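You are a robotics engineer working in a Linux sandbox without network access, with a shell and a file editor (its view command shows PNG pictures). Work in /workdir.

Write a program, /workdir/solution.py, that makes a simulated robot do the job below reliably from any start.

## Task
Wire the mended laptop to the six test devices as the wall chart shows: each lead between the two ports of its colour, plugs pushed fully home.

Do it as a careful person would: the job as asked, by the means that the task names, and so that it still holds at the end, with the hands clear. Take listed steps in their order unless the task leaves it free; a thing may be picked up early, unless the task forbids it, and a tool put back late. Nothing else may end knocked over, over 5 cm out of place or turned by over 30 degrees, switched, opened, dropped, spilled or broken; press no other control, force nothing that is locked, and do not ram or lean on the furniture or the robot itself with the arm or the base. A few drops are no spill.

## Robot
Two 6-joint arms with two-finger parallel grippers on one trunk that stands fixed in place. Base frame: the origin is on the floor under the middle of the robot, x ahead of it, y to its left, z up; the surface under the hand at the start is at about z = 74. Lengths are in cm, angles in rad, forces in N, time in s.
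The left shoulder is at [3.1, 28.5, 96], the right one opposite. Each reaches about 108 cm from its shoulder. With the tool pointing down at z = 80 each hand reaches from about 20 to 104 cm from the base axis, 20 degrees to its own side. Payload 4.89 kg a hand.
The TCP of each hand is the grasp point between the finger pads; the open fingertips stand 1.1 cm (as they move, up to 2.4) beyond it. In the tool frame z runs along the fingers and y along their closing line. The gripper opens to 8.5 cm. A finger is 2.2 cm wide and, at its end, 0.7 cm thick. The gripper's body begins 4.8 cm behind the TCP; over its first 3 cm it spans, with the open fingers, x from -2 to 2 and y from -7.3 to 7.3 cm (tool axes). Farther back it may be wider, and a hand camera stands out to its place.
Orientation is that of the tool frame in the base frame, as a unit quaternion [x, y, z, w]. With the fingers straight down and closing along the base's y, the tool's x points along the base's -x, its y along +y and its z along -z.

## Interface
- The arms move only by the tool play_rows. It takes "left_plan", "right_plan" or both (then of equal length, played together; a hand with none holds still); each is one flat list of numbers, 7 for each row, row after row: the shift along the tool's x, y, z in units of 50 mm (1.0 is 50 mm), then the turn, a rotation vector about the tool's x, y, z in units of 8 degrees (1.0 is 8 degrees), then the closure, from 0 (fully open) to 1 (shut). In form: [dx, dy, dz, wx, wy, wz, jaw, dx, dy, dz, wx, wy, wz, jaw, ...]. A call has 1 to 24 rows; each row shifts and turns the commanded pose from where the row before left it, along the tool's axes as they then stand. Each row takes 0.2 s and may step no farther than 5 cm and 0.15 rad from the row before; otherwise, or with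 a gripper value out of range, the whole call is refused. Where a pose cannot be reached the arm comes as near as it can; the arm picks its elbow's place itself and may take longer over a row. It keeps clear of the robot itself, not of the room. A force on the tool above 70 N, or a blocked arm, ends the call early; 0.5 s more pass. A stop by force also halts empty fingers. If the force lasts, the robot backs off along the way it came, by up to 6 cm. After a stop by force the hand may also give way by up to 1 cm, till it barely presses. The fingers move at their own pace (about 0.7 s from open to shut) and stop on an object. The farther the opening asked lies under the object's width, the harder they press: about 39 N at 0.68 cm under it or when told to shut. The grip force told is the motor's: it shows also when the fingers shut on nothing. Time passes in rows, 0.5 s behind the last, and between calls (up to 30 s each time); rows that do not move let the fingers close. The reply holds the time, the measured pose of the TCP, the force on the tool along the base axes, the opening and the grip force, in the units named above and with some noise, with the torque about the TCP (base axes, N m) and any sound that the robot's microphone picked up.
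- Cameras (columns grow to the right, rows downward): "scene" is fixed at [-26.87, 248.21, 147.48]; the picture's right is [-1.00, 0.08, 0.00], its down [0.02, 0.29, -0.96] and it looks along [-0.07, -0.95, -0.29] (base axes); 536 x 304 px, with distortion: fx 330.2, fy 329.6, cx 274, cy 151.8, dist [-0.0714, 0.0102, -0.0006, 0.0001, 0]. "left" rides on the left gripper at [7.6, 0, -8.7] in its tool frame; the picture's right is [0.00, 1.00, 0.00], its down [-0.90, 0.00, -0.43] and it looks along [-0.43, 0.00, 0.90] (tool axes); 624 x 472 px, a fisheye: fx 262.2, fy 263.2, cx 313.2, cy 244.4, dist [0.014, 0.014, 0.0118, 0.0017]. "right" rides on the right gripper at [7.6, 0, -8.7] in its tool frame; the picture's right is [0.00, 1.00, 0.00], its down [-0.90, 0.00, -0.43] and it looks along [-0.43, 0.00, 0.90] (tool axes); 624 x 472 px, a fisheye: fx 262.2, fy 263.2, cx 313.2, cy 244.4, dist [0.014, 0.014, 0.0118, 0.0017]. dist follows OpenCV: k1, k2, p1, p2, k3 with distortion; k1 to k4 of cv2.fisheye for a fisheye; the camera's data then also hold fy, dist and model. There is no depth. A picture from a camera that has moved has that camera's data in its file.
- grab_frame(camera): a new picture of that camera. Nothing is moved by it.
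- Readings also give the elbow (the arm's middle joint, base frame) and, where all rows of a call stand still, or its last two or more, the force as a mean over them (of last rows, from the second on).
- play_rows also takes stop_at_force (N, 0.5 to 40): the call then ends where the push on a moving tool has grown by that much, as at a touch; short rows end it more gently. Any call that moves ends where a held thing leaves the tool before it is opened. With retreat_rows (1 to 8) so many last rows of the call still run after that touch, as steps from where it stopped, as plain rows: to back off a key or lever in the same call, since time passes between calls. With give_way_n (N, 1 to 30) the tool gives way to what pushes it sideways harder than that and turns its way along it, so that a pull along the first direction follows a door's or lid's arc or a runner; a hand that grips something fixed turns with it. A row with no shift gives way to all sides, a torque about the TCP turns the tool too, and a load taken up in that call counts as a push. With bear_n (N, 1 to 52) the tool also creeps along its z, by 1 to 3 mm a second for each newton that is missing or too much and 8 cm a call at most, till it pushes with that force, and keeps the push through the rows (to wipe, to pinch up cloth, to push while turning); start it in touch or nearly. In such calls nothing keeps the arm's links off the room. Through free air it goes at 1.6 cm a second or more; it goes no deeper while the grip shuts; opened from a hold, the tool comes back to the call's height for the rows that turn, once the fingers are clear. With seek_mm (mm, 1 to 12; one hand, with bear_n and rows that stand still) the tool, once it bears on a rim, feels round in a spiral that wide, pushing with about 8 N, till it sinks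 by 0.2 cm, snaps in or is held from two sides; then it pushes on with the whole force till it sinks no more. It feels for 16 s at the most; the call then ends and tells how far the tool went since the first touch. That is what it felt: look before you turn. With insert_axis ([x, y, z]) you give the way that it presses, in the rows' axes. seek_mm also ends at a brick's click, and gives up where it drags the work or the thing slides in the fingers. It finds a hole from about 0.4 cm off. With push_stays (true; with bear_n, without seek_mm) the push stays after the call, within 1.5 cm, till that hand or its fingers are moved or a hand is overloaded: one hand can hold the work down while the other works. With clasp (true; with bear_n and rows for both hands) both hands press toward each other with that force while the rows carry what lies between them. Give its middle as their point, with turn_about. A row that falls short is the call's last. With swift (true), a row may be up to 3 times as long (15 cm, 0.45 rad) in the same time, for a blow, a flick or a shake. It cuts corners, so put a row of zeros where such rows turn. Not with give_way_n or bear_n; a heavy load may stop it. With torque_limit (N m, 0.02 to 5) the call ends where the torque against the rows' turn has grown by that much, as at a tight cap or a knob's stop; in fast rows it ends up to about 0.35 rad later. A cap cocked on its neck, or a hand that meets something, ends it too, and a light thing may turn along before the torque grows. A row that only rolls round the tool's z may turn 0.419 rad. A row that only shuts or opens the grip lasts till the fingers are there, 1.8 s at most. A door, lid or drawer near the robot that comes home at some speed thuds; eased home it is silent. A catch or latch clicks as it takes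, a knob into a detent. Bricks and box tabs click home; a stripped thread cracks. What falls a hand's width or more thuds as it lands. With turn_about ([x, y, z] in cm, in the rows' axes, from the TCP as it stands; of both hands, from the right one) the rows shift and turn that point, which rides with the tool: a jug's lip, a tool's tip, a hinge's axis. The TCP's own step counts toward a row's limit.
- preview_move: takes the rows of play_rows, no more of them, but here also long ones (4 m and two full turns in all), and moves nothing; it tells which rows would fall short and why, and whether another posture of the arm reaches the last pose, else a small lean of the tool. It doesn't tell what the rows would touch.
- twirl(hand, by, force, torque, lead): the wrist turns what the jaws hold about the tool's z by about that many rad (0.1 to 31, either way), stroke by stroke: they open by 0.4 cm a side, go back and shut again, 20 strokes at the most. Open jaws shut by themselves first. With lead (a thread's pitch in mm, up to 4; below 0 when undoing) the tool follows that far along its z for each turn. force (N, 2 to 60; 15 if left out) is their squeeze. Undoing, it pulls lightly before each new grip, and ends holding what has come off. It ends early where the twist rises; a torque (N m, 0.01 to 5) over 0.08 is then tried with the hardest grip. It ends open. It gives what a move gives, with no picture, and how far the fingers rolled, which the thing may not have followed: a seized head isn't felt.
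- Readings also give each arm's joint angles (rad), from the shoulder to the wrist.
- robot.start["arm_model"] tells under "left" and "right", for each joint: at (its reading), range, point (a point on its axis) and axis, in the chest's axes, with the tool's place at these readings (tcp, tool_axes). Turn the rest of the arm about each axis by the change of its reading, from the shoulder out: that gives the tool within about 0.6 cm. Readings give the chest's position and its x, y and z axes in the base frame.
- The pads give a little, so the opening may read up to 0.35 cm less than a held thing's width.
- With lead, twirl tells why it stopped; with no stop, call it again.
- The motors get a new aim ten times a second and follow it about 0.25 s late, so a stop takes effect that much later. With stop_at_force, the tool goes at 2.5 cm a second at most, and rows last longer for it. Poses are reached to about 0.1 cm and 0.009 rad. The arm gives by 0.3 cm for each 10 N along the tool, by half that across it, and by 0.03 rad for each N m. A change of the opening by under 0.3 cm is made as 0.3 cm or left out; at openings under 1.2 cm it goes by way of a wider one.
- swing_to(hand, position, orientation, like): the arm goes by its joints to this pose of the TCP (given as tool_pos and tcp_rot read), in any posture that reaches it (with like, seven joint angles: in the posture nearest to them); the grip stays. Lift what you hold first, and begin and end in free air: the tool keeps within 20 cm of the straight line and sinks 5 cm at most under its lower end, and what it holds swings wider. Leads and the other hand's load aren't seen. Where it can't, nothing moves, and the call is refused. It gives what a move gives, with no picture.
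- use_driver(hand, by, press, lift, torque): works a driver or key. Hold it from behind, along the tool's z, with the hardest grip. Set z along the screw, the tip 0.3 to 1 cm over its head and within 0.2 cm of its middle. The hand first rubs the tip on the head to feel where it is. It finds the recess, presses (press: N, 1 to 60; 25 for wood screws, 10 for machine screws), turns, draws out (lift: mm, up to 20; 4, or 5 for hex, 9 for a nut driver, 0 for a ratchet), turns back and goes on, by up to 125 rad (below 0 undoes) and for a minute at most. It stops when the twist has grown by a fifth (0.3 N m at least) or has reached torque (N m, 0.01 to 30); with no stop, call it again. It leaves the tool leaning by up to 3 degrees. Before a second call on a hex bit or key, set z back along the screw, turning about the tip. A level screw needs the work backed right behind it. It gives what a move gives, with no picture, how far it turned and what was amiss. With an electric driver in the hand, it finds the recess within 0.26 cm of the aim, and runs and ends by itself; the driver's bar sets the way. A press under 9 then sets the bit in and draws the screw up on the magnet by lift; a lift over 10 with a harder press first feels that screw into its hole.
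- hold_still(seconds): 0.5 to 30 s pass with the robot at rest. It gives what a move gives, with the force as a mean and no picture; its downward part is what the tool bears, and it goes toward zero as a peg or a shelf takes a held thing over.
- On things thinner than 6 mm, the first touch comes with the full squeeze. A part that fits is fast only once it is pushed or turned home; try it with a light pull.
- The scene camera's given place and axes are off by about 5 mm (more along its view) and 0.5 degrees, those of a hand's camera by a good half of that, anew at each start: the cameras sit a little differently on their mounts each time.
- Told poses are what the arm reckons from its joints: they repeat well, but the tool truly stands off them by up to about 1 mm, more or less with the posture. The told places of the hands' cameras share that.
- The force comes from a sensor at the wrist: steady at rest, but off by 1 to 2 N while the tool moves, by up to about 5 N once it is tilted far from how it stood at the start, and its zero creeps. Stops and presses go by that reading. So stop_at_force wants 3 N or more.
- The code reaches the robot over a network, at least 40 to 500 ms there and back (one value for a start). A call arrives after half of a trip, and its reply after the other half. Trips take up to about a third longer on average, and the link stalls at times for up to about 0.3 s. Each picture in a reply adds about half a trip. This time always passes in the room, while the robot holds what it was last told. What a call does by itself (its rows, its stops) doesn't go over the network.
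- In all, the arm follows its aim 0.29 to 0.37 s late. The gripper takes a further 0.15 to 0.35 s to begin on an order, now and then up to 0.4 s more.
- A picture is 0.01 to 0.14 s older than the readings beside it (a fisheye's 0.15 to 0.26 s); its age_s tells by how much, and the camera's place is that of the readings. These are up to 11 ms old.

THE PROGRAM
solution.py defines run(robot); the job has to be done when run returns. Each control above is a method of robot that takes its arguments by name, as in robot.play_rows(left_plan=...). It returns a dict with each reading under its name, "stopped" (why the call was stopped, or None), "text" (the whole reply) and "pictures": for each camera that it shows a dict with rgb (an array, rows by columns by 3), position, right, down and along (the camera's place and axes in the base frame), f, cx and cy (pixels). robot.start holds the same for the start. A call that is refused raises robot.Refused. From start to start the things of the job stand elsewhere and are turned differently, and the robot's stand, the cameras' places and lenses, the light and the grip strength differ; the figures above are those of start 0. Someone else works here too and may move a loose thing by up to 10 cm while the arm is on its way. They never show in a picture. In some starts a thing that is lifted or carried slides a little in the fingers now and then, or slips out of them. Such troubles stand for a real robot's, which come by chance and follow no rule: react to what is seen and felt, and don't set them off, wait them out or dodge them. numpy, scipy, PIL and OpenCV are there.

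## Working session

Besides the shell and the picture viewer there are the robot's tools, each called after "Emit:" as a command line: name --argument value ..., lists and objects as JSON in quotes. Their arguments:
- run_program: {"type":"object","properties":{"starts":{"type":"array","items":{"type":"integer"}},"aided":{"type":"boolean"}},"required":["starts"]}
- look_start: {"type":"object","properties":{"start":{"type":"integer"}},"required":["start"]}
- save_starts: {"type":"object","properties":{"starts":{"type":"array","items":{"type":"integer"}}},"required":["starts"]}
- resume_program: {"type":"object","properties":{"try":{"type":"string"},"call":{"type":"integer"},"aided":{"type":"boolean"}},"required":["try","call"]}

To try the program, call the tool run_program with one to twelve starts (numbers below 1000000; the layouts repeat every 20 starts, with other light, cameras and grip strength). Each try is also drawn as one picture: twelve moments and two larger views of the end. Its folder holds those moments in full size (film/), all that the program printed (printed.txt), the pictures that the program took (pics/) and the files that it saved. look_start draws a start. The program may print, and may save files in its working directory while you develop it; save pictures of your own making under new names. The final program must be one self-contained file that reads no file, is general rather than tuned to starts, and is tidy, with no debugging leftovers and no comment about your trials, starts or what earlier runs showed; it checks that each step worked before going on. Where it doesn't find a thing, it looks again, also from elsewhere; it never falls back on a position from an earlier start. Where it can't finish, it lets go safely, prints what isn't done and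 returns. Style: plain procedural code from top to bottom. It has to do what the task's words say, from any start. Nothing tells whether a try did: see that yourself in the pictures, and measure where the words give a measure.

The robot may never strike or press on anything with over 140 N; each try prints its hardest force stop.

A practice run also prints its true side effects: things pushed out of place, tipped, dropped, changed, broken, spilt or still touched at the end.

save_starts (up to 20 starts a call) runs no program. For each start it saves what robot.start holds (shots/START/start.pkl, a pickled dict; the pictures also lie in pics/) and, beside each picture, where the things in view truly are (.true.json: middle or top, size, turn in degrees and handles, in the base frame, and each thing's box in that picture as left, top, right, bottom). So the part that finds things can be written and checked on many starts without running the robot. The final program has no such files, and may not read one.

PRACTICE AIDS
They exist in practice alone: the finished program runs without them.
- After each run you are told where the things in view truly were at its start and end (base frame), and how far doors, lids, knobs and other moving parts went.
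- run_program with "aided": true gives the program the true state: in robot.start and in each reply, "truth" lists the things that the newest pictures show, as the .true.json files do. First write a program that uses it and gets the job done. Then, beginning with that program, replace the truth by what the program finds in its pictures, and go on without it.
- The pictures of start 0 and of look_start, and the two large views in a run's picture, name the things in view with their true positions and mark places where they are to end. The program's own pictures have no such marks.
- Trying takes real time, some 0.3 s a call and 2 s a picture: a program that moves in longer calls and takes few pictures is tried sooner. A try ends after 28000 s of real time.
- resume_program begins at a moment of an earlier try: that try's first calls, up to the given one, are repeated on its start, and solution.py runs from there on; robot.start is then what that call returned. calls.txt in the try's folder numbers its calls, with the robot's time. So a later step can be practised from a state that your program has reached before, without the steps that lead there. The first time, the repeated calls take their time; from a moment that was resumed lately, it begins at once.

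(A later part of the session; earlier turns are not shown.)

```bash
cd /workdir && cat src/a_const.py src/b_*.py
```

```text
"""Wire the laptop to its six test devices.

Each hand calibrates its camera on its own fingers, measures the ports on its
side of the rack, and then takes the plugs one at a time: look from above, free
the plug if another lead is in the way, grip, carry, push home, check.
Lengths are in cm, angles in degrees unless a name says otherwise.
"""
import math

import cv2
import numpy as np
from scipy.ndimage import gaussian_filter, map_coordinates
from scipy.optimize import least_squares, linear_sum_assignment
from scipy.spatial.transform import Rotation

# ---------------------------------------------------------------- the things

BENCH_Z = 74.0
NEAREST_X = 36.0        # nothing is laid nearer to the bench's edge
GRAIN = 0.125           # cell of the bench maps
UP = np.array([0.0, 0.0, 1.0])

# Hue (degrees) and chroma of each lead, relative to the bench. White has neither.
TINTS = {"yellow": (82, 0.45), "red": (31, 0.70), "purple": (-62, 0.42),
         "blue": (-108, 0.62), "green": (158, 0.55)}

# Length, width and height of each plug's body and of its metal tip.
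BODY = {"yellow": (3.0, 1.1, 1.1), "blue": (2.9, 1.5, 1.3), "purple": (3.0, 2.1, 1.1),
        "red": (3.0, 1.7, 1.0), "white": (3.0, 1.7, 1.0), "green": (2.7, 1.0, 1.0)}
TIP = {"yellow": (0.9, 0.55, 0.55), "blue": (1.2, 1.2, 0.85), "purple": (0.9, 1.4, 0.45),
       "red": (0.9, 1.2, 0.45), "white": (0.9, 1.2, 0.45), "green": (1.4, 0.35, 0.35)}
ROUNDING = {"yellow": 0.09, "blue": 0.12, "purple": 0.09, "red": 0.09, "white": 0.08, "green": 0.07}
ROUND_TIPS = ("yellow", "green")
COLOURS = tuple(BODY)
BOOT = 0.9              # strain relief behind the body
CABLE = 0.4             # its thickness
CABLE_LENGTH = 42.0
HOME = 0.3              # a seated plug seems to stand off its port by less than this
MOST_TRIES = 9          # with one plug, in one round
LANE = 4.2              # a waiting plug lies this far inside its device's port

# The rack's frame: origin on the bench under the middle of the port face,
# x into the rack, y along it, z up. A coloured label sits under every port.
LAPTOP_SLOTS = (-10.0, -6.0, -2.0, 2.0, 6.0, 10.0)
DEVICE_SLOTS = (-38.5, -30.2, -22.0, 22.0, 30.2, 38.5)
PORT_HEIGHT = 4.35
LABEL_HEIGHT = 1.55
RACK_HALF_LENGTH = 44.0
RACK_TOP = 7.0
DEVICE_TOPS = {"green": 13.8, "purple": 12.0, "yellow": 8.6}

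# ----------------------------------------------------------------- the hands

SIDES = {"right": -1, "left": 1}
FINGERS_DOWN = np.diag([-1.0, 1.0, -1.0])
FULL_GAP = 8.53
FINGER_REACH = 2.42     # nearly shut fingertips, beyond the TCP
FINGER_HALF = 1.1
FINGER_THICK = 0.7
TOUCH_GIVE = 0.06       # how far the fingertips seem to sink into the bench at a touch
STIFFNESS = 32.0        # of the arm, in N for each cm
PLAY = 0.45             # between each finger and a thing about to be gripped
WIDE_PLAY = 1.7         # on letting go of a loose thing, which may twist and catch between the fingers
GRIP_BACK = 1.75        # from the front of a plug's body to the middle of the pads
CARRY_HEIGHT = 7.8      # of the TCP over the bench, clear of the hanging cables
WRIST_RANGE = 130.0     # of the hand's heading
LEAN = 12.0             # keeps the gripper's body off the tall devices

CAMERA_AT = np.array([7.63, 0.0, -8.66])
CAMERA_AXES = np.array([[0, 1, 0], [-0.9028, 0, -0.43], [-0.43, 0, 0.9028]])
FINGER_ROW = 258        # the gripper never shows above this row of its camera's picture

# Straight pieces of the open gripper's outline (tool frame, one finger's side).
OUTLINE = np.array([
    [[-1.095, -4.265, 0.586], [-1.099, -4.265, -2.344]],
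    [[0.622, -4.265, 1.056], [-0.498, -4.265, 1.054]],
    [[0.980, -4.829, 0.857], [1.010, -4.322, 0.815]],
    [[0.717, -5.582, -2.137], [0.697, -5.585, -0.071]],
    [[1.677, -3.121, -4.744], [1.743, -2.119, -5.920]],
    [[1.797, -2.809, -6.911], [1.779, -3.861, -5.680]],
    [[1.245, -7.051, -6.297], [1.228, -7.326, -4.280]],
    [[-1.177, -6.171, -4.274], [-1.144, -5.831, -6.726]],
    [[1.103, -1.372, -4.940], [1.099, -0.719, -4.947]]])

# Boxes (x, y and z ranges, tool frame) that hold the nearly shut hand.
HAND_BOXES = (((-1.1, 1.1), (-2.9, 2.9), (-1.5, 2.4)),
              ((-2.0, 2.0), (-4.5, 4.5), (-4.0, -1.5)),
              ((-2.0, 2.0), (-6.8, 6.8), (-10.0, -4.0)),
              ((-5.8, 3.8), (-3.8, 3.8), (-12.5, -8.3)),
              ((6.0, 10.0), (-1.8, 1.8), (-12.0, -8.0)))
# ------------------------------------------------------------------ geometry

def turn(axis, degrees):
    return Rotation.from_euler(axis, degrees, degrees=True).as_matrix()


def heading_axes(heading):
    """Unit vectors ahead and to the left for a heading on the bench."""
    frame = turn("z", heading)
    return frame[:, 0], frame[:, 1]


def tool_frame(heading, lean):
    """Fingers down, closing across the heading, their tips leaning ahead."""
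    return turn("z", heading) @ turn("y", -lean) @ FINGERS_DOWN


def pose_on_bench(place, heading, lean):
    """The tool's pose with the fingertips just touching the bench at a place."""
    frame = tool_frame(heading, lean)
    tips = [*place, BENCH_Z + FINGER_HALF * math.sin(math.radians(lean))]
    return tips - FINGER_REACH * frame[:, 2], frame


def wrap(degrees):
    return (degrees + 180.0) % 360.0 - 180.0


def box_corners(xs, ys, zs):
    return np.array([[x, y, z] for x in xs for y in ys for z in zs], float)


# ------------------------------------------------------------------- cameras

def make_view(picture, mount, on_tool=False):
    """A picture with its camera's corrected pose, in the base or the tool frame."""
    told = np.array([picture["right"], picture["down"], picture["along"]], float)
    axes, at = (CAMERA_AXES, CAMERA_AT) if on_tool else (told, np.array(picture["position"]))
    return {"rgb": picture["rgb"], "dist": np.array(picture["dist"], float),
            "focal": np.array([picture["f"], picture["fy"]]),
            "centre": np.array([picture["cx"], picture["cy"]]) - 0.5,
            "at": at + axes.T @ CAMERA_AXES @ mount[:3],
            "axes": Rotation.from_rotvec(mount[3:6]).as_matrix() @ axes}


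def project(view, points):
    """Pixels of points, by the fisheye model."""
    local = (np.asarray(points, float) - view["at"]) @ view["axes"].T
    radius = np.hypot(local[..., 0], local[..., 1]) + 1e-12
    angle = np.arctan2(radius, local[..., 2])
    bent = angle * np.polyval([*view["dist"][::-1], 1.0], angle * angle)
    return view["centre"] + view["focal"] * local[..., :2] * (bent / radius)[..., None]


def sample(image, pixels):
    return map_coordinates(image, [pixels[..., 1], pixels[..., 0]], order=1, mode="constant")


def resample(view, points):
    """The colours that the camera sees at a grid of points."""
    pixels = project(view, points).astype(np.float32)
    return cv2.remap(view["rgb"].astype(np.float32), pixels[..., 0], pixels[..., 1], cv2.INTER_LINEAR)


def brightness(view):
    return gaussian_filter(view["rgb"].astype(float).mean(axis=2), 0.6)


def peak_offset(before, peak, after):
    """Where a parabola through three even samples tops, in steps from the middle one."""
    return np.clip(0.5 * (before - after) / np.minimum(before - 2 * peak + after, -1e-9), -1, 1)


def find_edges(image, points, normals, reach):
    """The steepest rise of the image along each normal, and its size."""
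    steps = np.arange(-reach - 1, reach + 1.01, 0.25)
    values = sample(image, points[:, None] + normals[:, None] * steps[:, None])
    rise = values[:, 8:] - values[:, :-8]
    best = np.clip(rise.argmax(axis=1), 1, rise.shape[1] - 2)
    before, peak, after = (rise[np.arange(len(best)), best + k] for k in (-1, 0, 1))
    offset = steps[4 + best] + 0.25 * peak_offset(before, peak, after)
    return points + normals * offset[:, None], peak


def fit_mount(picture):
    """The camera's shift and turn on its mount, from the open gripper's outline; or None."""
    lines = np.concatenate([OUTLINE, OUTLINE[:, ::-1] * [1, -1, 1]])
    along = np.repeat(lines[:, 1] - lines[:, 0], 8, axis=0)
    share = np.tile(np.linspace(0, 1, 8), len(lines))[:, None]
    points = np.repeat(lines[:, 0], 8, axis=0) + along * share
    spread = np.array([0.36, 0.34, 0.55, 0.005, 0.005, 0.005, 0.5])
    mount = np.zeros(7)     # the last entry is how far the outline seems swollen, in pixels
    grey = brightness(make_view(picture, mount))
    for reach in (16, 10, 6, 3, 2):
        view = make_view(picture, mount, on_tool=True)
        pixels = project(view, points)
        tangents = project(view, points + 1e-3 * along) - pixels
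        normals = tangents[:, ::-1] * [1, -1] / np.linalg.norm(tangents, axis=1)[:, None]
        edges, rise = find_edges(grey, pixels, normals, reach)

        def misfit(trial):
            moved = project(make_view(picture, trial, on_tool=True), points)
            return np.r_[(((moved - edges) * normals).sum(axis=1) + trial[6])[rise > 25], trial / spread]

        fit = least_squares(misfit, mount, loss="cauchy", f_scale=max(0.3, reach / 5), x_scale=spread)
        mount = fit.x
    return mount if np.sum(np.abs(fit.fun[:-7]) < 0.6) > 0.72 * len(points) else None


def opponents(ratio):
    """The red-green and yellow-blue parts of colours given relative to grey."""
    red, green, blue = np.moveaxis(ratio, -1, 0)
    return (red - green) / math.sqrt(2), (red + green - 2 * blue) / math.sqrt(6)


def tint_maps(ratio, most=1.0):
    """How fully each pixel shows each lead's colour, given colours relative to grey."""
    a, b = opponents(ratio)
    hue, chroma = np.degrees(np.arctan2(b, a)), np.hypot(a, b) / np.maximum(ratio.mean(axis=-1), 0.3)
    return {colour: np.clip((28 - np.abs(wrap(hue - own_hue))) / 10, 0, 1)
            * np.clip((chroma - 0.05) / (0.8 * own_chroma), 0, most)
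            for colour, (own_hue, own_chroma) in TINTS.items()}


def grey_balanced(view):
    """The picture relative to the colour of its light, plain parts."""
    rgb = view["rgb"].astype(np.float32)
    pixels = rgb[::4, ::4].reshape(-1, 3)
    level = pixels.mean(axis=1)
    return rgb / np.median(pixels[level >= np.percentile(level, 60)], axis=0)


def lead_image(view, colour):
    """An image that rises with a lead's colour."""
    ratio = gaussian_filter(grey_balanced(view), (0.6, 0.6, 0))
    if colour == "white":
        return 0.5 * np.log(ratio.mean(axis=2) + 0.3)
    hue, chroma = TINTS[colour]
    along, across = np.moveaxis(np.stack(opponents(ratio), axis=-1) @ turn("z", hue)[:2, :2], -1, 0)
    return np.maximum(along - 0.8 * np.abs(across), 0) / chroma
```

```bash
cd /workdir && cat src/c_rig.py src/d_plugs.py
```

```text
# ------------------------------------------------------------------ the rack

def rack_point(rack, local):
    return rack["origin"] + np.asarray(local, float) @ turn("z", rack["heading"]).T


def rack_local(rack, points):
    return (np.asarray(points, float) - rack["origin"]) @ turn("z", rack["heading"])


def label_points(slots):
    """Rack points near the upper and lower edge of each label, where no lettering is."""
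    return np.array([[[0, slot + (2.3 if abs(slot) > 15 else 1.1) * across, LABEL_HEIGHT + up]
                      for across in (-1, 0, 1) for up in (-0.8, 0.8)] for slot in slots])


def find_rack(views):
    """Place the rack by its row of labels and read their colours; or None."""
    slots = LAPTOP_SLOTS + DEVICE_SLOTS
    labels = label_points(slots)
    tints = [tint_maps(grey_balanced(view)) for view in views]
    tinted = [gaussian_filter(np.max(list(maps.values()), axis=0), 0.7) for maps in tints]
    gaps = np.array([[0, side * y, LABEL_HEIGHT] for side in (-1, 1) for y in (13, 15, 17, 26.1, 34.35)])
    probes = np.vstack([labels.reshape(-1, 3), gaps])
    weights = np.r_[np.ones(labels.size // 3), np.full(len(gaps), -3.0)]

    best = np.array([80.0, 0.0, 0.0])
    for span, step in (((22, 24, 12), (1.0, 1.0, 3.0)), ((1.5, 1.5, 3), (0.25, 0.25, 0.5))):
        xs, ys, headings = (mid + np.arange(-s, s + 1e-6, d) for mid, s, d in zip(best, span, step))
        origins = box_corners(xs, ys, [BENCH_Z])
        scores = np.zeros((len(headings), len(origins)))
        for i, heading in enumerate(headings):
            points = origins[:, None] + probes @ turn("z", heading).T
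            for view, image in zip(views, tinted):
                scores[i] += sample(image, project(view, points)) @ weights
        i, j = np.unravel_index(scores.argmax(), scores.shape)
        best = np.array([*origins[j, :2], headings[i]])
    rack = {"origin": np.array([best[0], best[1], BENCH_Z]), "heading": best[2], "ports": []}

    for group in (LAPTOP_SLOTS, DEVICE_SLOTS):
        points = rack_point(rack, label_points(group))
        match = np.max([[sample(maps[colour], project(view, points)).mean(axis=1) for colour in TINTS]
                        for view, maps in zip(views, tints)], axis=0)
        match = np.vstack([match, 1 - match.max(axis=0)])
        for row, column in zip(*linear_sum_assignment(-match)):
            if match[row, column] < 0.4:
                return None
            rack["ports"].append({"colour": [*TINTS, "white"][row], "slot": group[column],
                                  "place": None, "filled": False})
    return rack


def spot_port(view, rack, port, centre, reach):
    """The pixel of a port's middle, looked for round a point of the port face; or None."""
    grain = 0.025
    _, width, height = TIP[port["colour"]]
    half = np.array([width, height]) / 2 + 0.03
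    size = np.ceil((half + 0.17) / grain).astype(int)
    y, z = np.meshgrid(*(np.arange(-n, n + 1) * grain for n in size))
    if port["colour"] in ROUND_TIPS:
        outside = np.hypot(y, z) - half[0]
    else:
        outside = np.maximum(np.abs(y) - half[0], np.abs(z) - half[1])
    pattern = np.where(outside < 0, 0.0, np.where(outside < 0.09, 1.0, 0.5)).astype(np.float32)
    pattern = cv2.GaussianBlur(pattern, (0, 0), 1.8)

    size = size + int(reach / grain)
    y, z = np.meshgrid(*(np.arange(-n, n + 1) * grain for n in size))
    left = heading_axes(rack["heading"])[1]
    face = resample(view, centre + y[..., None] * left + z[..., None] * UP).mean(axis=2)
    match = cv2.matchTemplate(face, pattern, cv2.TM_CCOEFF_NORMED)
    row, column = np.unravel_index(match[1:-1, 1:-1].argmax(), match[1:-1, 1:-1].shape)
    near = match[row:row + 3, column:column + 3]
    if near[1, 1] < 0.6 or near.max() > near[1, 1]:
        return None
    shift_y = column + 1 + peak_offset(*near[1]) - match.shape[1] // 2
    shift_z = row + 1 + peak_offset(*near[:, 1]) - match.shape[0] // 2
    return project(view, centre + grain * (shift_y * left + shift_z * UP))


def fit_ports(view, rack, ports):
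    """Refit the rack's pose to the ports in one close picture; or None."""
    local = np.array([[0, port["slot"], PORT_HEIGHT] for port in ports])
    middle = local.mean(axis=0)
    spread = np.array([1.0, 1.0, 0.3, 1.0])

    def moved(change):
        heading = rack["heading"] + change[3]
        origin = rack_point(rack, middle) + change[:3] - turn("z", heading) @ middle
        return dict(rack, origin=origin, heading=heading)

    change = np.zeros(4)
    for reach in (0.9, 0.25):
        guess = moved(change)
        spots = [spot_port(view, guess, port, centre, reach)
                 for port, centre in zip(ports, rack_point(guess, local))]
        seen = [i for i, spot in enumerate(spots) if spot is not None]
        if len(seen) < 3:
            return None

        def misfit(trial):
            pixels = project(view, rack_point(moved(trial), local[seen]))
            return np.r_[(pixels - [spots[i] for i in seen]).ravel(), 0.2 * trial / spread]

        fit = least_squares(misfit, change, loss="soft_l1", f_scale=0.4)
        change = fit.x
    errors = np.linalg.norm(fit.fun[:-4].reshape(-1, 2), axis=1)
    return moved(change) if np.sum(errors < 0.8) >= max(3, len(seen) - 1) else None


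def hand_points(rack, position, frame):
    """Points throughout the nearly shut hand, in the rack's frame."""
    points = np.vstack([box_corners(*(np.linspace(low, high, 5) for low, high in box)) for box in HAND_BOXES])
    return rack_local(rack, position + points @ frame.T)


def clears_rack(rack, position, frame, margin):
    """Whether the hand in this pose keeps off the rack and the devices on it."""
    x, y, z = hand_points(rack, position, frame).T
    top = np.where(np.abs(y) < RACK_HALF_LENGTH + margin, RACK_TOP, -np.inf)
    for port in rack["ports"]:
        if port["slot"] in DEVICE_SLOTS:
            top[np.abs(y - port["slot"]) < 4.2 + margin] = DEVICE_TOPS.get(port["colour"], RACK_TOP)
    return not np.any((x > -margin) & (z < top + margin))


def hand_clears(rack, position, frame):
    """Whether the hand in this pose keeps well off the rack and the seated plugs."""
    x, y, z = hand_points(rack, position, frame).T
    return clears_rack(rack, position, frame, 0.6) and not any(
        np.any((x > -5.0) & (np.abs(y - port["slot"]) < 1.5) & (z < PORT_HEIGHT + 1.0))
        for port in rack["ports"] if port["filled"])
# ----------------------------------------------------------------- the leads

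def disc(radius):
    size = 2 * round(radius / GRAIN) + 1
    return cv2.getStructuringElement(cv2.MORPH_ELLIPSE, (size, size))


def scan_bench(view, rack, reach=30.0):
    """Maps of the bench round the camera's foot: how fully each cell shows each lead."""
    corner = view["at"][:2] - reach
    xs, ys = np.meshgrid(*(start + np.arange(0, 2 * reach, GRAIN) for start in corner))
    points = np.stack([xs, ys, np.full_like(xs, BENCH_Z + 0.5)], axis=-1)
    pixels = project(view, points)
    seen = ((rack_local(rack, points)[..., 0] < -0.8) & (pixels[..., 1] > 2) & (pixels[..., 1] < FINGER_ROW)
            & (np.linalg.norm(pixels - view["centre"], axis=-1) < 295))
    rgb = resample(view, points)
    rgb[~seen] = np.median(rgb[seen], axis=0)

    coarse = cv2.resize(rgb, None, fx=0.25, fy=0.25, interpolation=cv2.INTER_AREA).astype(np.uint8)
    plain = np.maximum(cv2.resize(cv2.medianBlur(coarse, 25), rgb.shape[1::-1]), 1).astype(np.float32)
    ratio = cv2.GaussianBlur(rgb / plain, (0, 0), 0.7)
    maps = {colour: np.minimum(cells / np.percentile(np.r_[cells[cells > 0.6], 1.0], 70), 1)
            for colour, cells in tint_maps(ratio, most=3.0).items()}

    # White stands out from the shade that surrounds it, even on an overexposed bench.
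    light = ratio.mean(axis=2)
    tinted = cv2.dilate((np.max(list(maps.values()), axis=0) > 0.4).astype(np.uint8), disc(GRAIN)) > 0
    shade = cv2.morphologyEx(np.where(tinted, 1.0, light), cv2.MORPH_OPEN, disc(1.3))
    contrast = 0.12 + np.minimum(255 / plain.mean(axis=2) - 1, 0.3)
    maps["white"] = np.clip(2 * (light - shade) / contrast - 0.5, 0, 1) * (light > 0.97) * ~tinted
    return {"corner": corner, "foot": view["at"][:2], "seen": seen.astype(np.float32),
            "maps": {colour: (cells * seen).astype(np.float32) for colour, cells in maps.items()}}


def read_map(scan, cells, places):
    return sample(cells, (np.asarray(places)[..., :2] - scan["corner"]) / GRAIN)


def lay_out(local, place, heading):
    """Bench points of (ahead, left) offsets from one or more places with headings."""
    angle = np.radians(np.asarray(heading, float))[..., None]
    ahead, left = np.asarray(local, float).T
    offsets = np.stack([ahead * np.cos(angle) - left * np.sin(angle),
                        ahead * np.sin(angle) + left * np.cos(angle)], axis=-1)
    return np.asarray(place)[..., None, :2] + offsets


def patch(aheads, lefts):
    return np.array([[ahead, left] for ahead in aheads for left in lefts], float)


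def plug_pattern(colour):
    """Offsets from a plug's middle, weighted by whether its colour belongs there."""
    length, width, _ = BODY[colour]
    end, side = length / 2, width / 2
    tip_lefts = (-side - 0.1, side + 0.1) if colour == "white" else (-0.3, 0, 0.3)
    parts = ((patch(np.linspace(0.15 - end, end - 0.15, 9), np.array([-1, -0.7, 0.7, 1]) * (side - 0.15)), 0.8),
             (patch(-end - np.array([0.3, 0.7, 1.1, 1.5]), [0]), 0.2),
             (patch(np.linspace(-end, end, 7), [-side - 0.3, side + 0.3]), -0.5),
             (patch(-end - np.array([0.35, 0.8]), [-0.75, 0.75]), -0.2),
             (patch(end + np.array([0.3, 0.6]), tip_lefts), -0.2),
             (patch(end + TIP[colour][0] + np.array([0.4, 0.9]), [-0.6, -0.2, 0.2, 0.6]), -0.3))
    return (np.vstack([points for points, _ in parts]),
            np.concatenate([np.full(len(points), weight / len(points)) for points, weight in parts]))


def other_leads(scan, colour):
    """How fully each cell shows any lead but this one."""
    return np.max([cells for other, cells in scan["maps"].items() if other != colour], axis=0)


def find_plugs(scan, colour):
    """The likeliest places of the lead's two plugs in the scan."""
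    cells = cv2.GaussianBlur(scan["maps"][colour], (0, 0), 0.8)
    hidden = np.minimum(cv2.dilate(other_leads(scan, colour), disc(GRAIN)), 1 - cells)
    pattern, weights = plug_pattern(colour)
    fan = lay_out(patch((3.2, 4.2), [0]), [0, 0], np.arange(-36, 37, 6)).reshape(-1, 2)

    def fit(places, headings):
        """Where the lead ends, the parts that other leads hide get the benefit of the doubt."""
        points = lay_out(pattern, places, headings)
        ends = np.clip(1 - 2 * read_map(scan, cells, lay_out(fan, places, headings)).max(axis=-1), 0, 1)
        doubt = np.minimum(0.7 * read_map(scan, hidden, points) @ np.maximum(weights, 0), 0.2)
        return read_map(scan, cells, points) @ weights + ends * doubt

    thick = cv2.blur(cells, (7, 7))[::2, ::2]
    rows, columns = np.nonzero(thick > max(0.35, np.sort(thick, axis=None)[-800]))
    places = scan["corner"] + 2 * GRAIN * np.c_[columns, rows]
    headings = np.arange(-180.0, 180.0, 15.0)
    scores = fit(places[:, None], headings[None])

    plugs = []
    while len(plugs) < 2 and scores.size and scores.max() > 0.4:
        i, j = np.unravel_index(scores.argmax(), scores.shape)
        best = np.r_[places[i], headings[j]]
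        for step in (0.12, 0.06, 0.03):
            trials = best + box_corners(*[np.arange(-2, 3)] * 3) * [step, step, 35 * step]
            fits = fit(trials[:, :2], trials[:, 2])
            best = trials[fits.argmax()]
        ahead, left = turn("z", best[2])[:2, :2].T @ (places - best[:2]).T
        scores[(np.abs(ahead) < 3.0) & (np.abs(left) < BODY[colour][1] / 2 + 0.5)] = 0
        if fits.max() > 0.5 and read_map(scan, scan["seen"], lay_out(pattern, best[:2], best[2])).mean() > 0.9:
            plugs.append({"colour": colour, "place": best[:2], "heading": wrap(best[2]), "scan": scan,
                          "trust": fits.max() - 0.008 * np.linalg.norm(best[:2] - scan["foot"])})
    return plugs


def trace_cable(plug, length=28.0, step=0.5):
    """Rows of x, y and heading along the cable, from the plug's boot on, as far as it shows."""
    scan = plug["scan"]
    cells = cv2.GaussianBlur(scan["maps"][plug["colour"]], (0, 0), 1.0)
    cells = np.maximum(cells, 0.3 * other_leads(scan, plug["colour"]))
    boot = lay_out([[-BODY[plug["colour"]][0] / 2 - BOOT, 0]], plug["place"], plug["heading"])[0]
    paths, totals = np.array([[[*boot, plug["heading"] + 180, 1.0]]]), np.zeros(1)
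    bends = np.array([-20, -12, -6, 0, 6, 12, 20])
    for _ in range(int(length / step)):
        headings = (paths[:, -1, 2, None] + bends).ravel()
        paths = np.repeat(paths, len(bends), axis=0)
        places = lay_out([[step, 0]], paths[:, -1, :2], headings)[:, 0]
        support = read_map(scan, cells, places)
        totals = (totals[:, None] - (bends / 45) ** 2).ravel() + support
        keep = np.argsort(-totals)[:150]
        paths = np.concatenate([paths, np.c_[places, headings, support][:, None]], axis=1)[keep]
        totals = totals[keep]
    return paths[0, :np.cumsum(paths[0, :, 3] - 0.35).argmax() + 1, :3]


def bench_to_rack(rack, places):
    """Depth (below zero before the port face) and place along the rack of bench points."""
    return (np.asarray(places) - rack["origin"][:2]) @ turn("z", rack["heading"])[:2, :2]


def grip_place(plug):
    return lay_out([[BODY[plug["colour"]][0] / 2 - GRIP_BACK, 0]], plug["place"], plug["heading"])[0]


def grip_heading(plug):
    """The hand's heading on the plug: its own, or the reverse where the wrist doesn't turn so far."""
    return plug["heading"] if abs(plug["heading"]) < WRIST_RANGE else wrap(plug["heading"] + 180)


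def find_entry(rack, plug):
    """Where the shut fingers can come down between the cables, to slide from there over the plug; or None."""
    scan, place, heading = plug["scan"], grip_place(plug), grip_heading(plug)
    if not hand_clears(rack, *pose_on_bench(place, heading, LEAN)):
        return None
    offsets = patch(np.arange(-3, 3.1, 0.5), np.arange(-3, 3.1, 0.5))
    entries = lay_out(offsets, place, heading)
    tips = lay_out(patch(np.linspace(-1.6, 1.4, 16), np.linspace(-1.0, 1.0, 11)), entries, heading)
    ahead, left = np.moveaxis((tips - place) @ turn("z", heading)[:2, :2], -1, 0)
    taken = np.maximum(read_map(scan, other_leads(scan, plug["colour"]), tips), 1 - read_map(scan, scan["seen"], tips))
    taken += read_map(scan, scan["maps"][plug["colour"]], tips) * (np.abs(left) > 1.4 + 0.2 * np.abs(ahead))
    costs = 60 * taken.mean(axis=1) + np.linalg.norm(offsets, axis=1) + np.maximum(0, -offsets[:, 0])
    return next(entry for entry in entries[np.argsort(costs)]
                if hand_clears(rack, *pose_on_bench(entry, heading, LEAN)))


def can_pinch(rack, plug, place, heading):
    """Whether the plug's cable lies uppermost at a place, with bare bench for the fingers on both sides."""
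    scan = plug["scan"]
    lefts = np.arange(CABLE / 2 + 0.35, CABLE / 2 + PLAY + FINGER_THICK + 0.25, GRAIN)
    aheads = np.arange(-FINGER_HALF - 0.2, FINGER_HALF + 0.21, GRAIN)
    beside, along = (lay_out(patch(aheads, across), place, heading) for across in (np.r_[-lefts, lefts], [0]))
    taken = read_map(scan, np.max([1 - scan["seen"], *scan["maps"].values()], axis=0), beside)
    return (np.sum(taken > 0.5) * GRAIN ** 2 < 0.1
            and read_map(scan, other_leads(scan, plug["colour"]), along).max() < 0.5
            and hand_clears(rack, *pose_on_bench(place, heading, 0)))


def overreach(rack, colour, places, length):
    """By how much the places lie farther from the lead's seated end, if it has one, than this much cable reaches."""
    for port in rack["ports"]:
        if port["colour"] == colour and port["filled"]:
            return np.maximum(0, np.linalg.norm(bench_to_rack(rack, places) - [-4.0, port["slot"]], axis=-1) - length)
    return 0.0


def free_room(scan, plug):
    """A map of the distance to the nearest thing that stays behind when the plug is moved."""
    taken = (np.max(list(scan["maps"].values()), axis=0) > 0.5).astype(np.uint8)
    own = np.vstack([lay_out([[2.0, 0]], plug["place"], plug["heading"]), plug["cable"][:28, :2]])
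    moving = cv2.polylines(np.zeros_like(taken), [np.int32((own - scan["corner"]) / GRAIN)], False, 1, 20)
    taken[(moving > 0) & (scan["maps"][plug["colour"]] > 0.1)] = 0
    taken = cv2.morphologyEx(taken, cv2.MORPH_OPEN, np.ones((2, 2), np.uint8))
    return cv2.distanceTransform(1 - taken, cv2.DIST_L2, 3) * GRAIN * scan["seen"]


def spot_costs(scan, room, rack, places, headings):
    """How badly each place and heading suits a plug: crowded, near an edge or turned away."""
    body, boot, tail = np.moveaxis(lay_out([[0, 0], [-3, 0], [-7, 0]], places, headings), -2, 0)
    depth, aside = bench_to_rack(rack, places).T
    return (-3 * np.minimum(read_map(scan, room, body), 3.0) - np.minimum(read_map(scan, room, boot), 2.0)
            + np.abs(wrap(headings - rack["heading"])) / 30 + 2 * np.maximum(0, 8 + depth)
            + np.maximum(0, np.abs(aside) - 44) + 2 * np.maximum(0, NEAREST_X - tail[:, 0]))


def bare_spot(rack, plug, aside, keep):
    """A place to lay the plug down, kept to a place along the rack with this weight."""
    scan = plug["overview"]
    local = patch(np.arange(-28, -7), aside + np.arange(-16, 16.1, 0.5))
    places = lay_out(local, rack["origin"], rack["heading"])
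    costs = (spot_costs(scan, free_room(scan, plug), rack, places, np.full(len(places), rack["heading"]))
             + 2 * overreach(rack, plug["colour"], places, CABLE_LENGTH - 18)
             + keep * np.abs(local[:, 1] - aside) + 0.25 * np.abs(local[:, 0] + 10))
    return places[costs.argmin()]


def trail(chain, shifts):
    """Where a chain of points comes to lie when its first is dragged by each of the shifts."""
    links = np.linalg.norm(np.diff(chain, axis=0), axis=1)
    chains = np.repeat(chain[None], len(shifts), axis=0)
    for _ in range(20):
        chains[:, 0] += shifts / 20
        for i, link in enumerate(links):
            away = chains[:, i + 1] - chains[:, i]
            chains[:, i + 1] = chains[:, i] + link * away / np.linalg.norm(away, axis=1, keepdims=True)
    return chains


def plan_pulls(rack, plug):
    """Ways to trail the plug to a bare spot by its cable, best first: the pinch's place and heading, its shift and turn."""
    scan, cable = plug["scan"], plug["cable"]
    room = free_room(scan, plug)
    barriers = cv2.dilate(other_leads(scan, plug["colour"]), disc(1.5))
    bearings, distances = patch(np.arange(0, 360, 15), (4, 6, 8, 10, 12, 15, 18)).T
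    shifts = distances[:, None] * lay_out([[1, 0]], [0, 0], bearings)[:, 0]
    plans = []
    for i in range(3, len(cable) - 2, 2):
        place, heading = cable[i, :2], wrap(2 * cable[i, 2]) / 2
        if not can_pinch(rack, plug, place, heading):
            continue
        chains = trail(np.vstack([cable[i::-3, :2], plug["place"]]), shifts)
        links = np.diff(chains, axis=1)
        headings = np.degrees(np.arctan2(links[..., 1], links[..., 0]))
        way = np.linspace(place + 0 * shifts, place + shifts, 12)
        costs = (spot_costs(scan, room, rack, chains[:, -1], headings[:, -1]) + 0.05 * i + 0.1 * distances
                 + 1.5 * distances * read_map(scan, barriers, way[2:]).mean(axis=0)
                 + 2 * overreach(rack, plug["colour"], way[-1], CABLE_LENGTH - 6 - i / 2)
                 + 2 * np.maximum(0, 8 + bench_to_rack(rack, way[-1])[:, 0])
                 + 2 * np.maximum(0, NEAREST_X - way[-1, :, 0]))
        best = costs.argmin()
        plans.append((costs[best], place, heading, shifts[best], wrap(headings[best, 0] - cable[i, 2] + 180)))
    return [plan[1:] for plan in sorted(plans, key=lambda plan: plan[0])]
```

```bash
cd /workdir && cat src/d_plugs2.py src/e_motion.py
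```

```text
# ------------------------------------------------------- a plug seen from behind

def edge_pixels(view, colour, middle, axes, end):
    """Pixels on a body's upper front (end 1) or lower rear (end -1) edge, beside its tip and boot."""
    length, width, height = BODY[colour]
    inset = ROUNDING[colour]
    lefts = np.outer([-1, 1], width / 2 - np.array([0.1, 0.15, 0.2])).ravel()
    return project(view, middle + box_corners([end * (length / 2 - inset)], lefts, [end * (height / 2 - inset)]) @ axes.T)


def find_body_edge(view, image, colour, middle, axes, end, reach):
    """The picture row of that edge, looked for round where it is expected; or None."""
    pixels = edge_pixels(view, colour, middle, axes, end)
    steps = end * np.arange(reach + 1, -reach - 1.01, -0.25)
    values = sample(image, pixels + np.outer(steps, [0, 1])[:, None]).mean(axis=1)
    rise = values[8:] - values[:-8]
    best = 1 + rise[1:-1].argmax()
    if rise[best] < (0.06 if end > 0 else 0.025) or rise[best] < rise.max():
        return None
    return pixels[:, 1].mean() + steps[4 + best] - 0.25 * end * peak_offset(*rise[best - 1:best + 2])


def held_plug(colour, rest, ahead=0.0, up=0.0, pitch=0.0):
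    """A plug in the tool frame, shifted and pitched nose down from where its middle would lie at rest."""
    length = BODY[colour][0]
    rise = length / 2 * abs(math.sin(math.radians(pitch)))
    middle, axes = rest + [ahead, 0, up + rise] @ tool_frame(0, LEAN), tool_frame(0, LEAN + pitch).T
    return {"colour": colour, "rest": rest, "up": up, "pitch": pitch, "middle": middle, "axes": axes,
            "tip": middle + (length / 2 + TIP[colour][0]) * axes[:, 0]}


def see_held(view, held):
    """The held plug as its outline shows it; or None."""
    colour, rest = held["colour"], held["rest"]
    image = lead_image(view, colour)
    rows = {end: find_body_edge(view, image, colour, held["middle"], held["axes"], end, 12) for end in (1, -1)}
    if rows[1] is None:
        return None

    def misfit(change):
        trial = held_plug(colour, rest, *change)
        return [edge_pixels(view, colour, trial["middle"], trial["axes"], end)[:, 1].mean() - row
                for end, row in rows.items() if row is not None] + [2 * change[1], (change[2] - held["pitch"]) / 20]

    # One camera can't tell a shift ahead from a shift up. Ahead takes what the place at rest leaves open.
    fit = least_squares(misfit, [0, 0, held["pitch"]], bounds=([-0.1, -2, -45], [0.1, 2, 45]),
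                        x_scale=[0.1, 0.1, 3.0])
    return held_plug(colour, rest, *fit.x)


def plug_standoff(view, rack, port):
    """How far the body of the port's plug stands off the port face; or None if none shows there."""
    colour, axes = port["colour"], turn("z", rack["heading"])
    home = port["place"] - BODY[colour][0] / 2 * axes[:, 0]
    row = find_body_edge(view, lead_image(view, colour), colour, home - 0.4 * axes[:, 0], axes, 1, 9)
    if row is None:
        return None
    at_home, at_one = (edge_pixels(view, colour, home - out * axes[:, 0], axes, 1)[:, 1].mean() for out in (0, 1))
    return (row - at_home) / (at_one - at_home)
# -------------------------------------------------------------------- motion

def pose(arm):
    reading, name = arm["state"]["reading"], arm["name"]
    return (np.array(reading[name + "_tool_pos"], float),
            Rotation.from_quat(reading[name + "_tcp_rot"]).as_matrix())


def finger_gap(arm):
    return arm["state"]["reading"][arm["name"] + "_finger_gap"]


def tool_force(arm):
    return np.array(arm["state"]["reading"][arm["name"] + "_ft_force"], float)


def set_gap(arm, gap):
    """The opening for the rows that follow."""
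    arm["jaw"] = float(np.clip(1 - gap / FULL_GAP, 0, 1))


def plan_rows(arm, waypoints, step=4.5):
    """Rows that lead straight through the poses."""
    rows = []
    position, frame = pose(arm)
    for goal, goal_frame in waypoints:
        shift = np.asarray(goal, float) - position
        twist = Rotation.from_matrix(frame.T @ goal_frame).as_rotvec()
        count = max(1, math.ceil(np.linalg.norm(shift) / step), math.ceil(np.linalg.norm(twist) / 0.14))
        for _ in range(count):
            rows.append([*(frame.T @ shift / count / 5.0), *(np.degrees(twist) / count / 8.0), arm["jaw"]])
            frame = frame @ Rotation.from_rotvec(twist / count).as_matrix()
        position = np.asarray(goal, float)
    return rows


def still_rows(arm, count):
    return [[0, 0, 0, 0, 0, 0, arm["jaw"]]] * count


def play(plans, **limits):
    """Play (arm, rows) pairs together. True if all rows ran."""
    count = max(len(rows) for _, rows in plans)
    state = plans[0][0]["state"]
    for first in range(0, count, 24):
        flat = {arm["name"] + "_plan":
                [float(value) for row in (rows + still_rows(arm, count - len(rows)))[first:first + 24]
                 for value in row]
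                for arm, rows in plans}
        try:
            state["reading"] = state["robot"].play_rows(**flat, **limits)
        except state["robot"].Refused:
            return False
        state["snaps"] += "snap" in str(state["reading"].get("heard"))
        if state["reading"]["stopped"]:
            return False
    return True


def move(arm, *waypoints, step=4.5, rest=0, **limits):
    """Go through the poses, then stand for some rows. True if nothing stopped it."""
    return play([(arm, plan_rows(arm, waypoints, step) + still_rows(arm, rest))], **limits)


def nudge(arm, shift, rows=1, rest=0, **limits):
    """Shift the aim of the hand, whatever load it bears."""
    row = [*(pose(arm)[1].T @ shift / rows / 5.0), 0, 0, 0, arm["jaw"]]
    return play([(arm, [row] * rows + still_rows(arm, rest))], **limits)


def move_both(arms, poses, rest=1):
    return play([(arm, plan_rows(arm, [goal]) + still_rows(arm, rest)) for arm, goal in zip(arms, poses)])


def snapshot(arm):
    return arm["state"]["robot"].grab_frame(camera=arm["name"])["pictures"][arm["name"]]


def look(arm, on_tool=False):
    return make_view(snapshot(arm), arm["mount"], on_tool)
```

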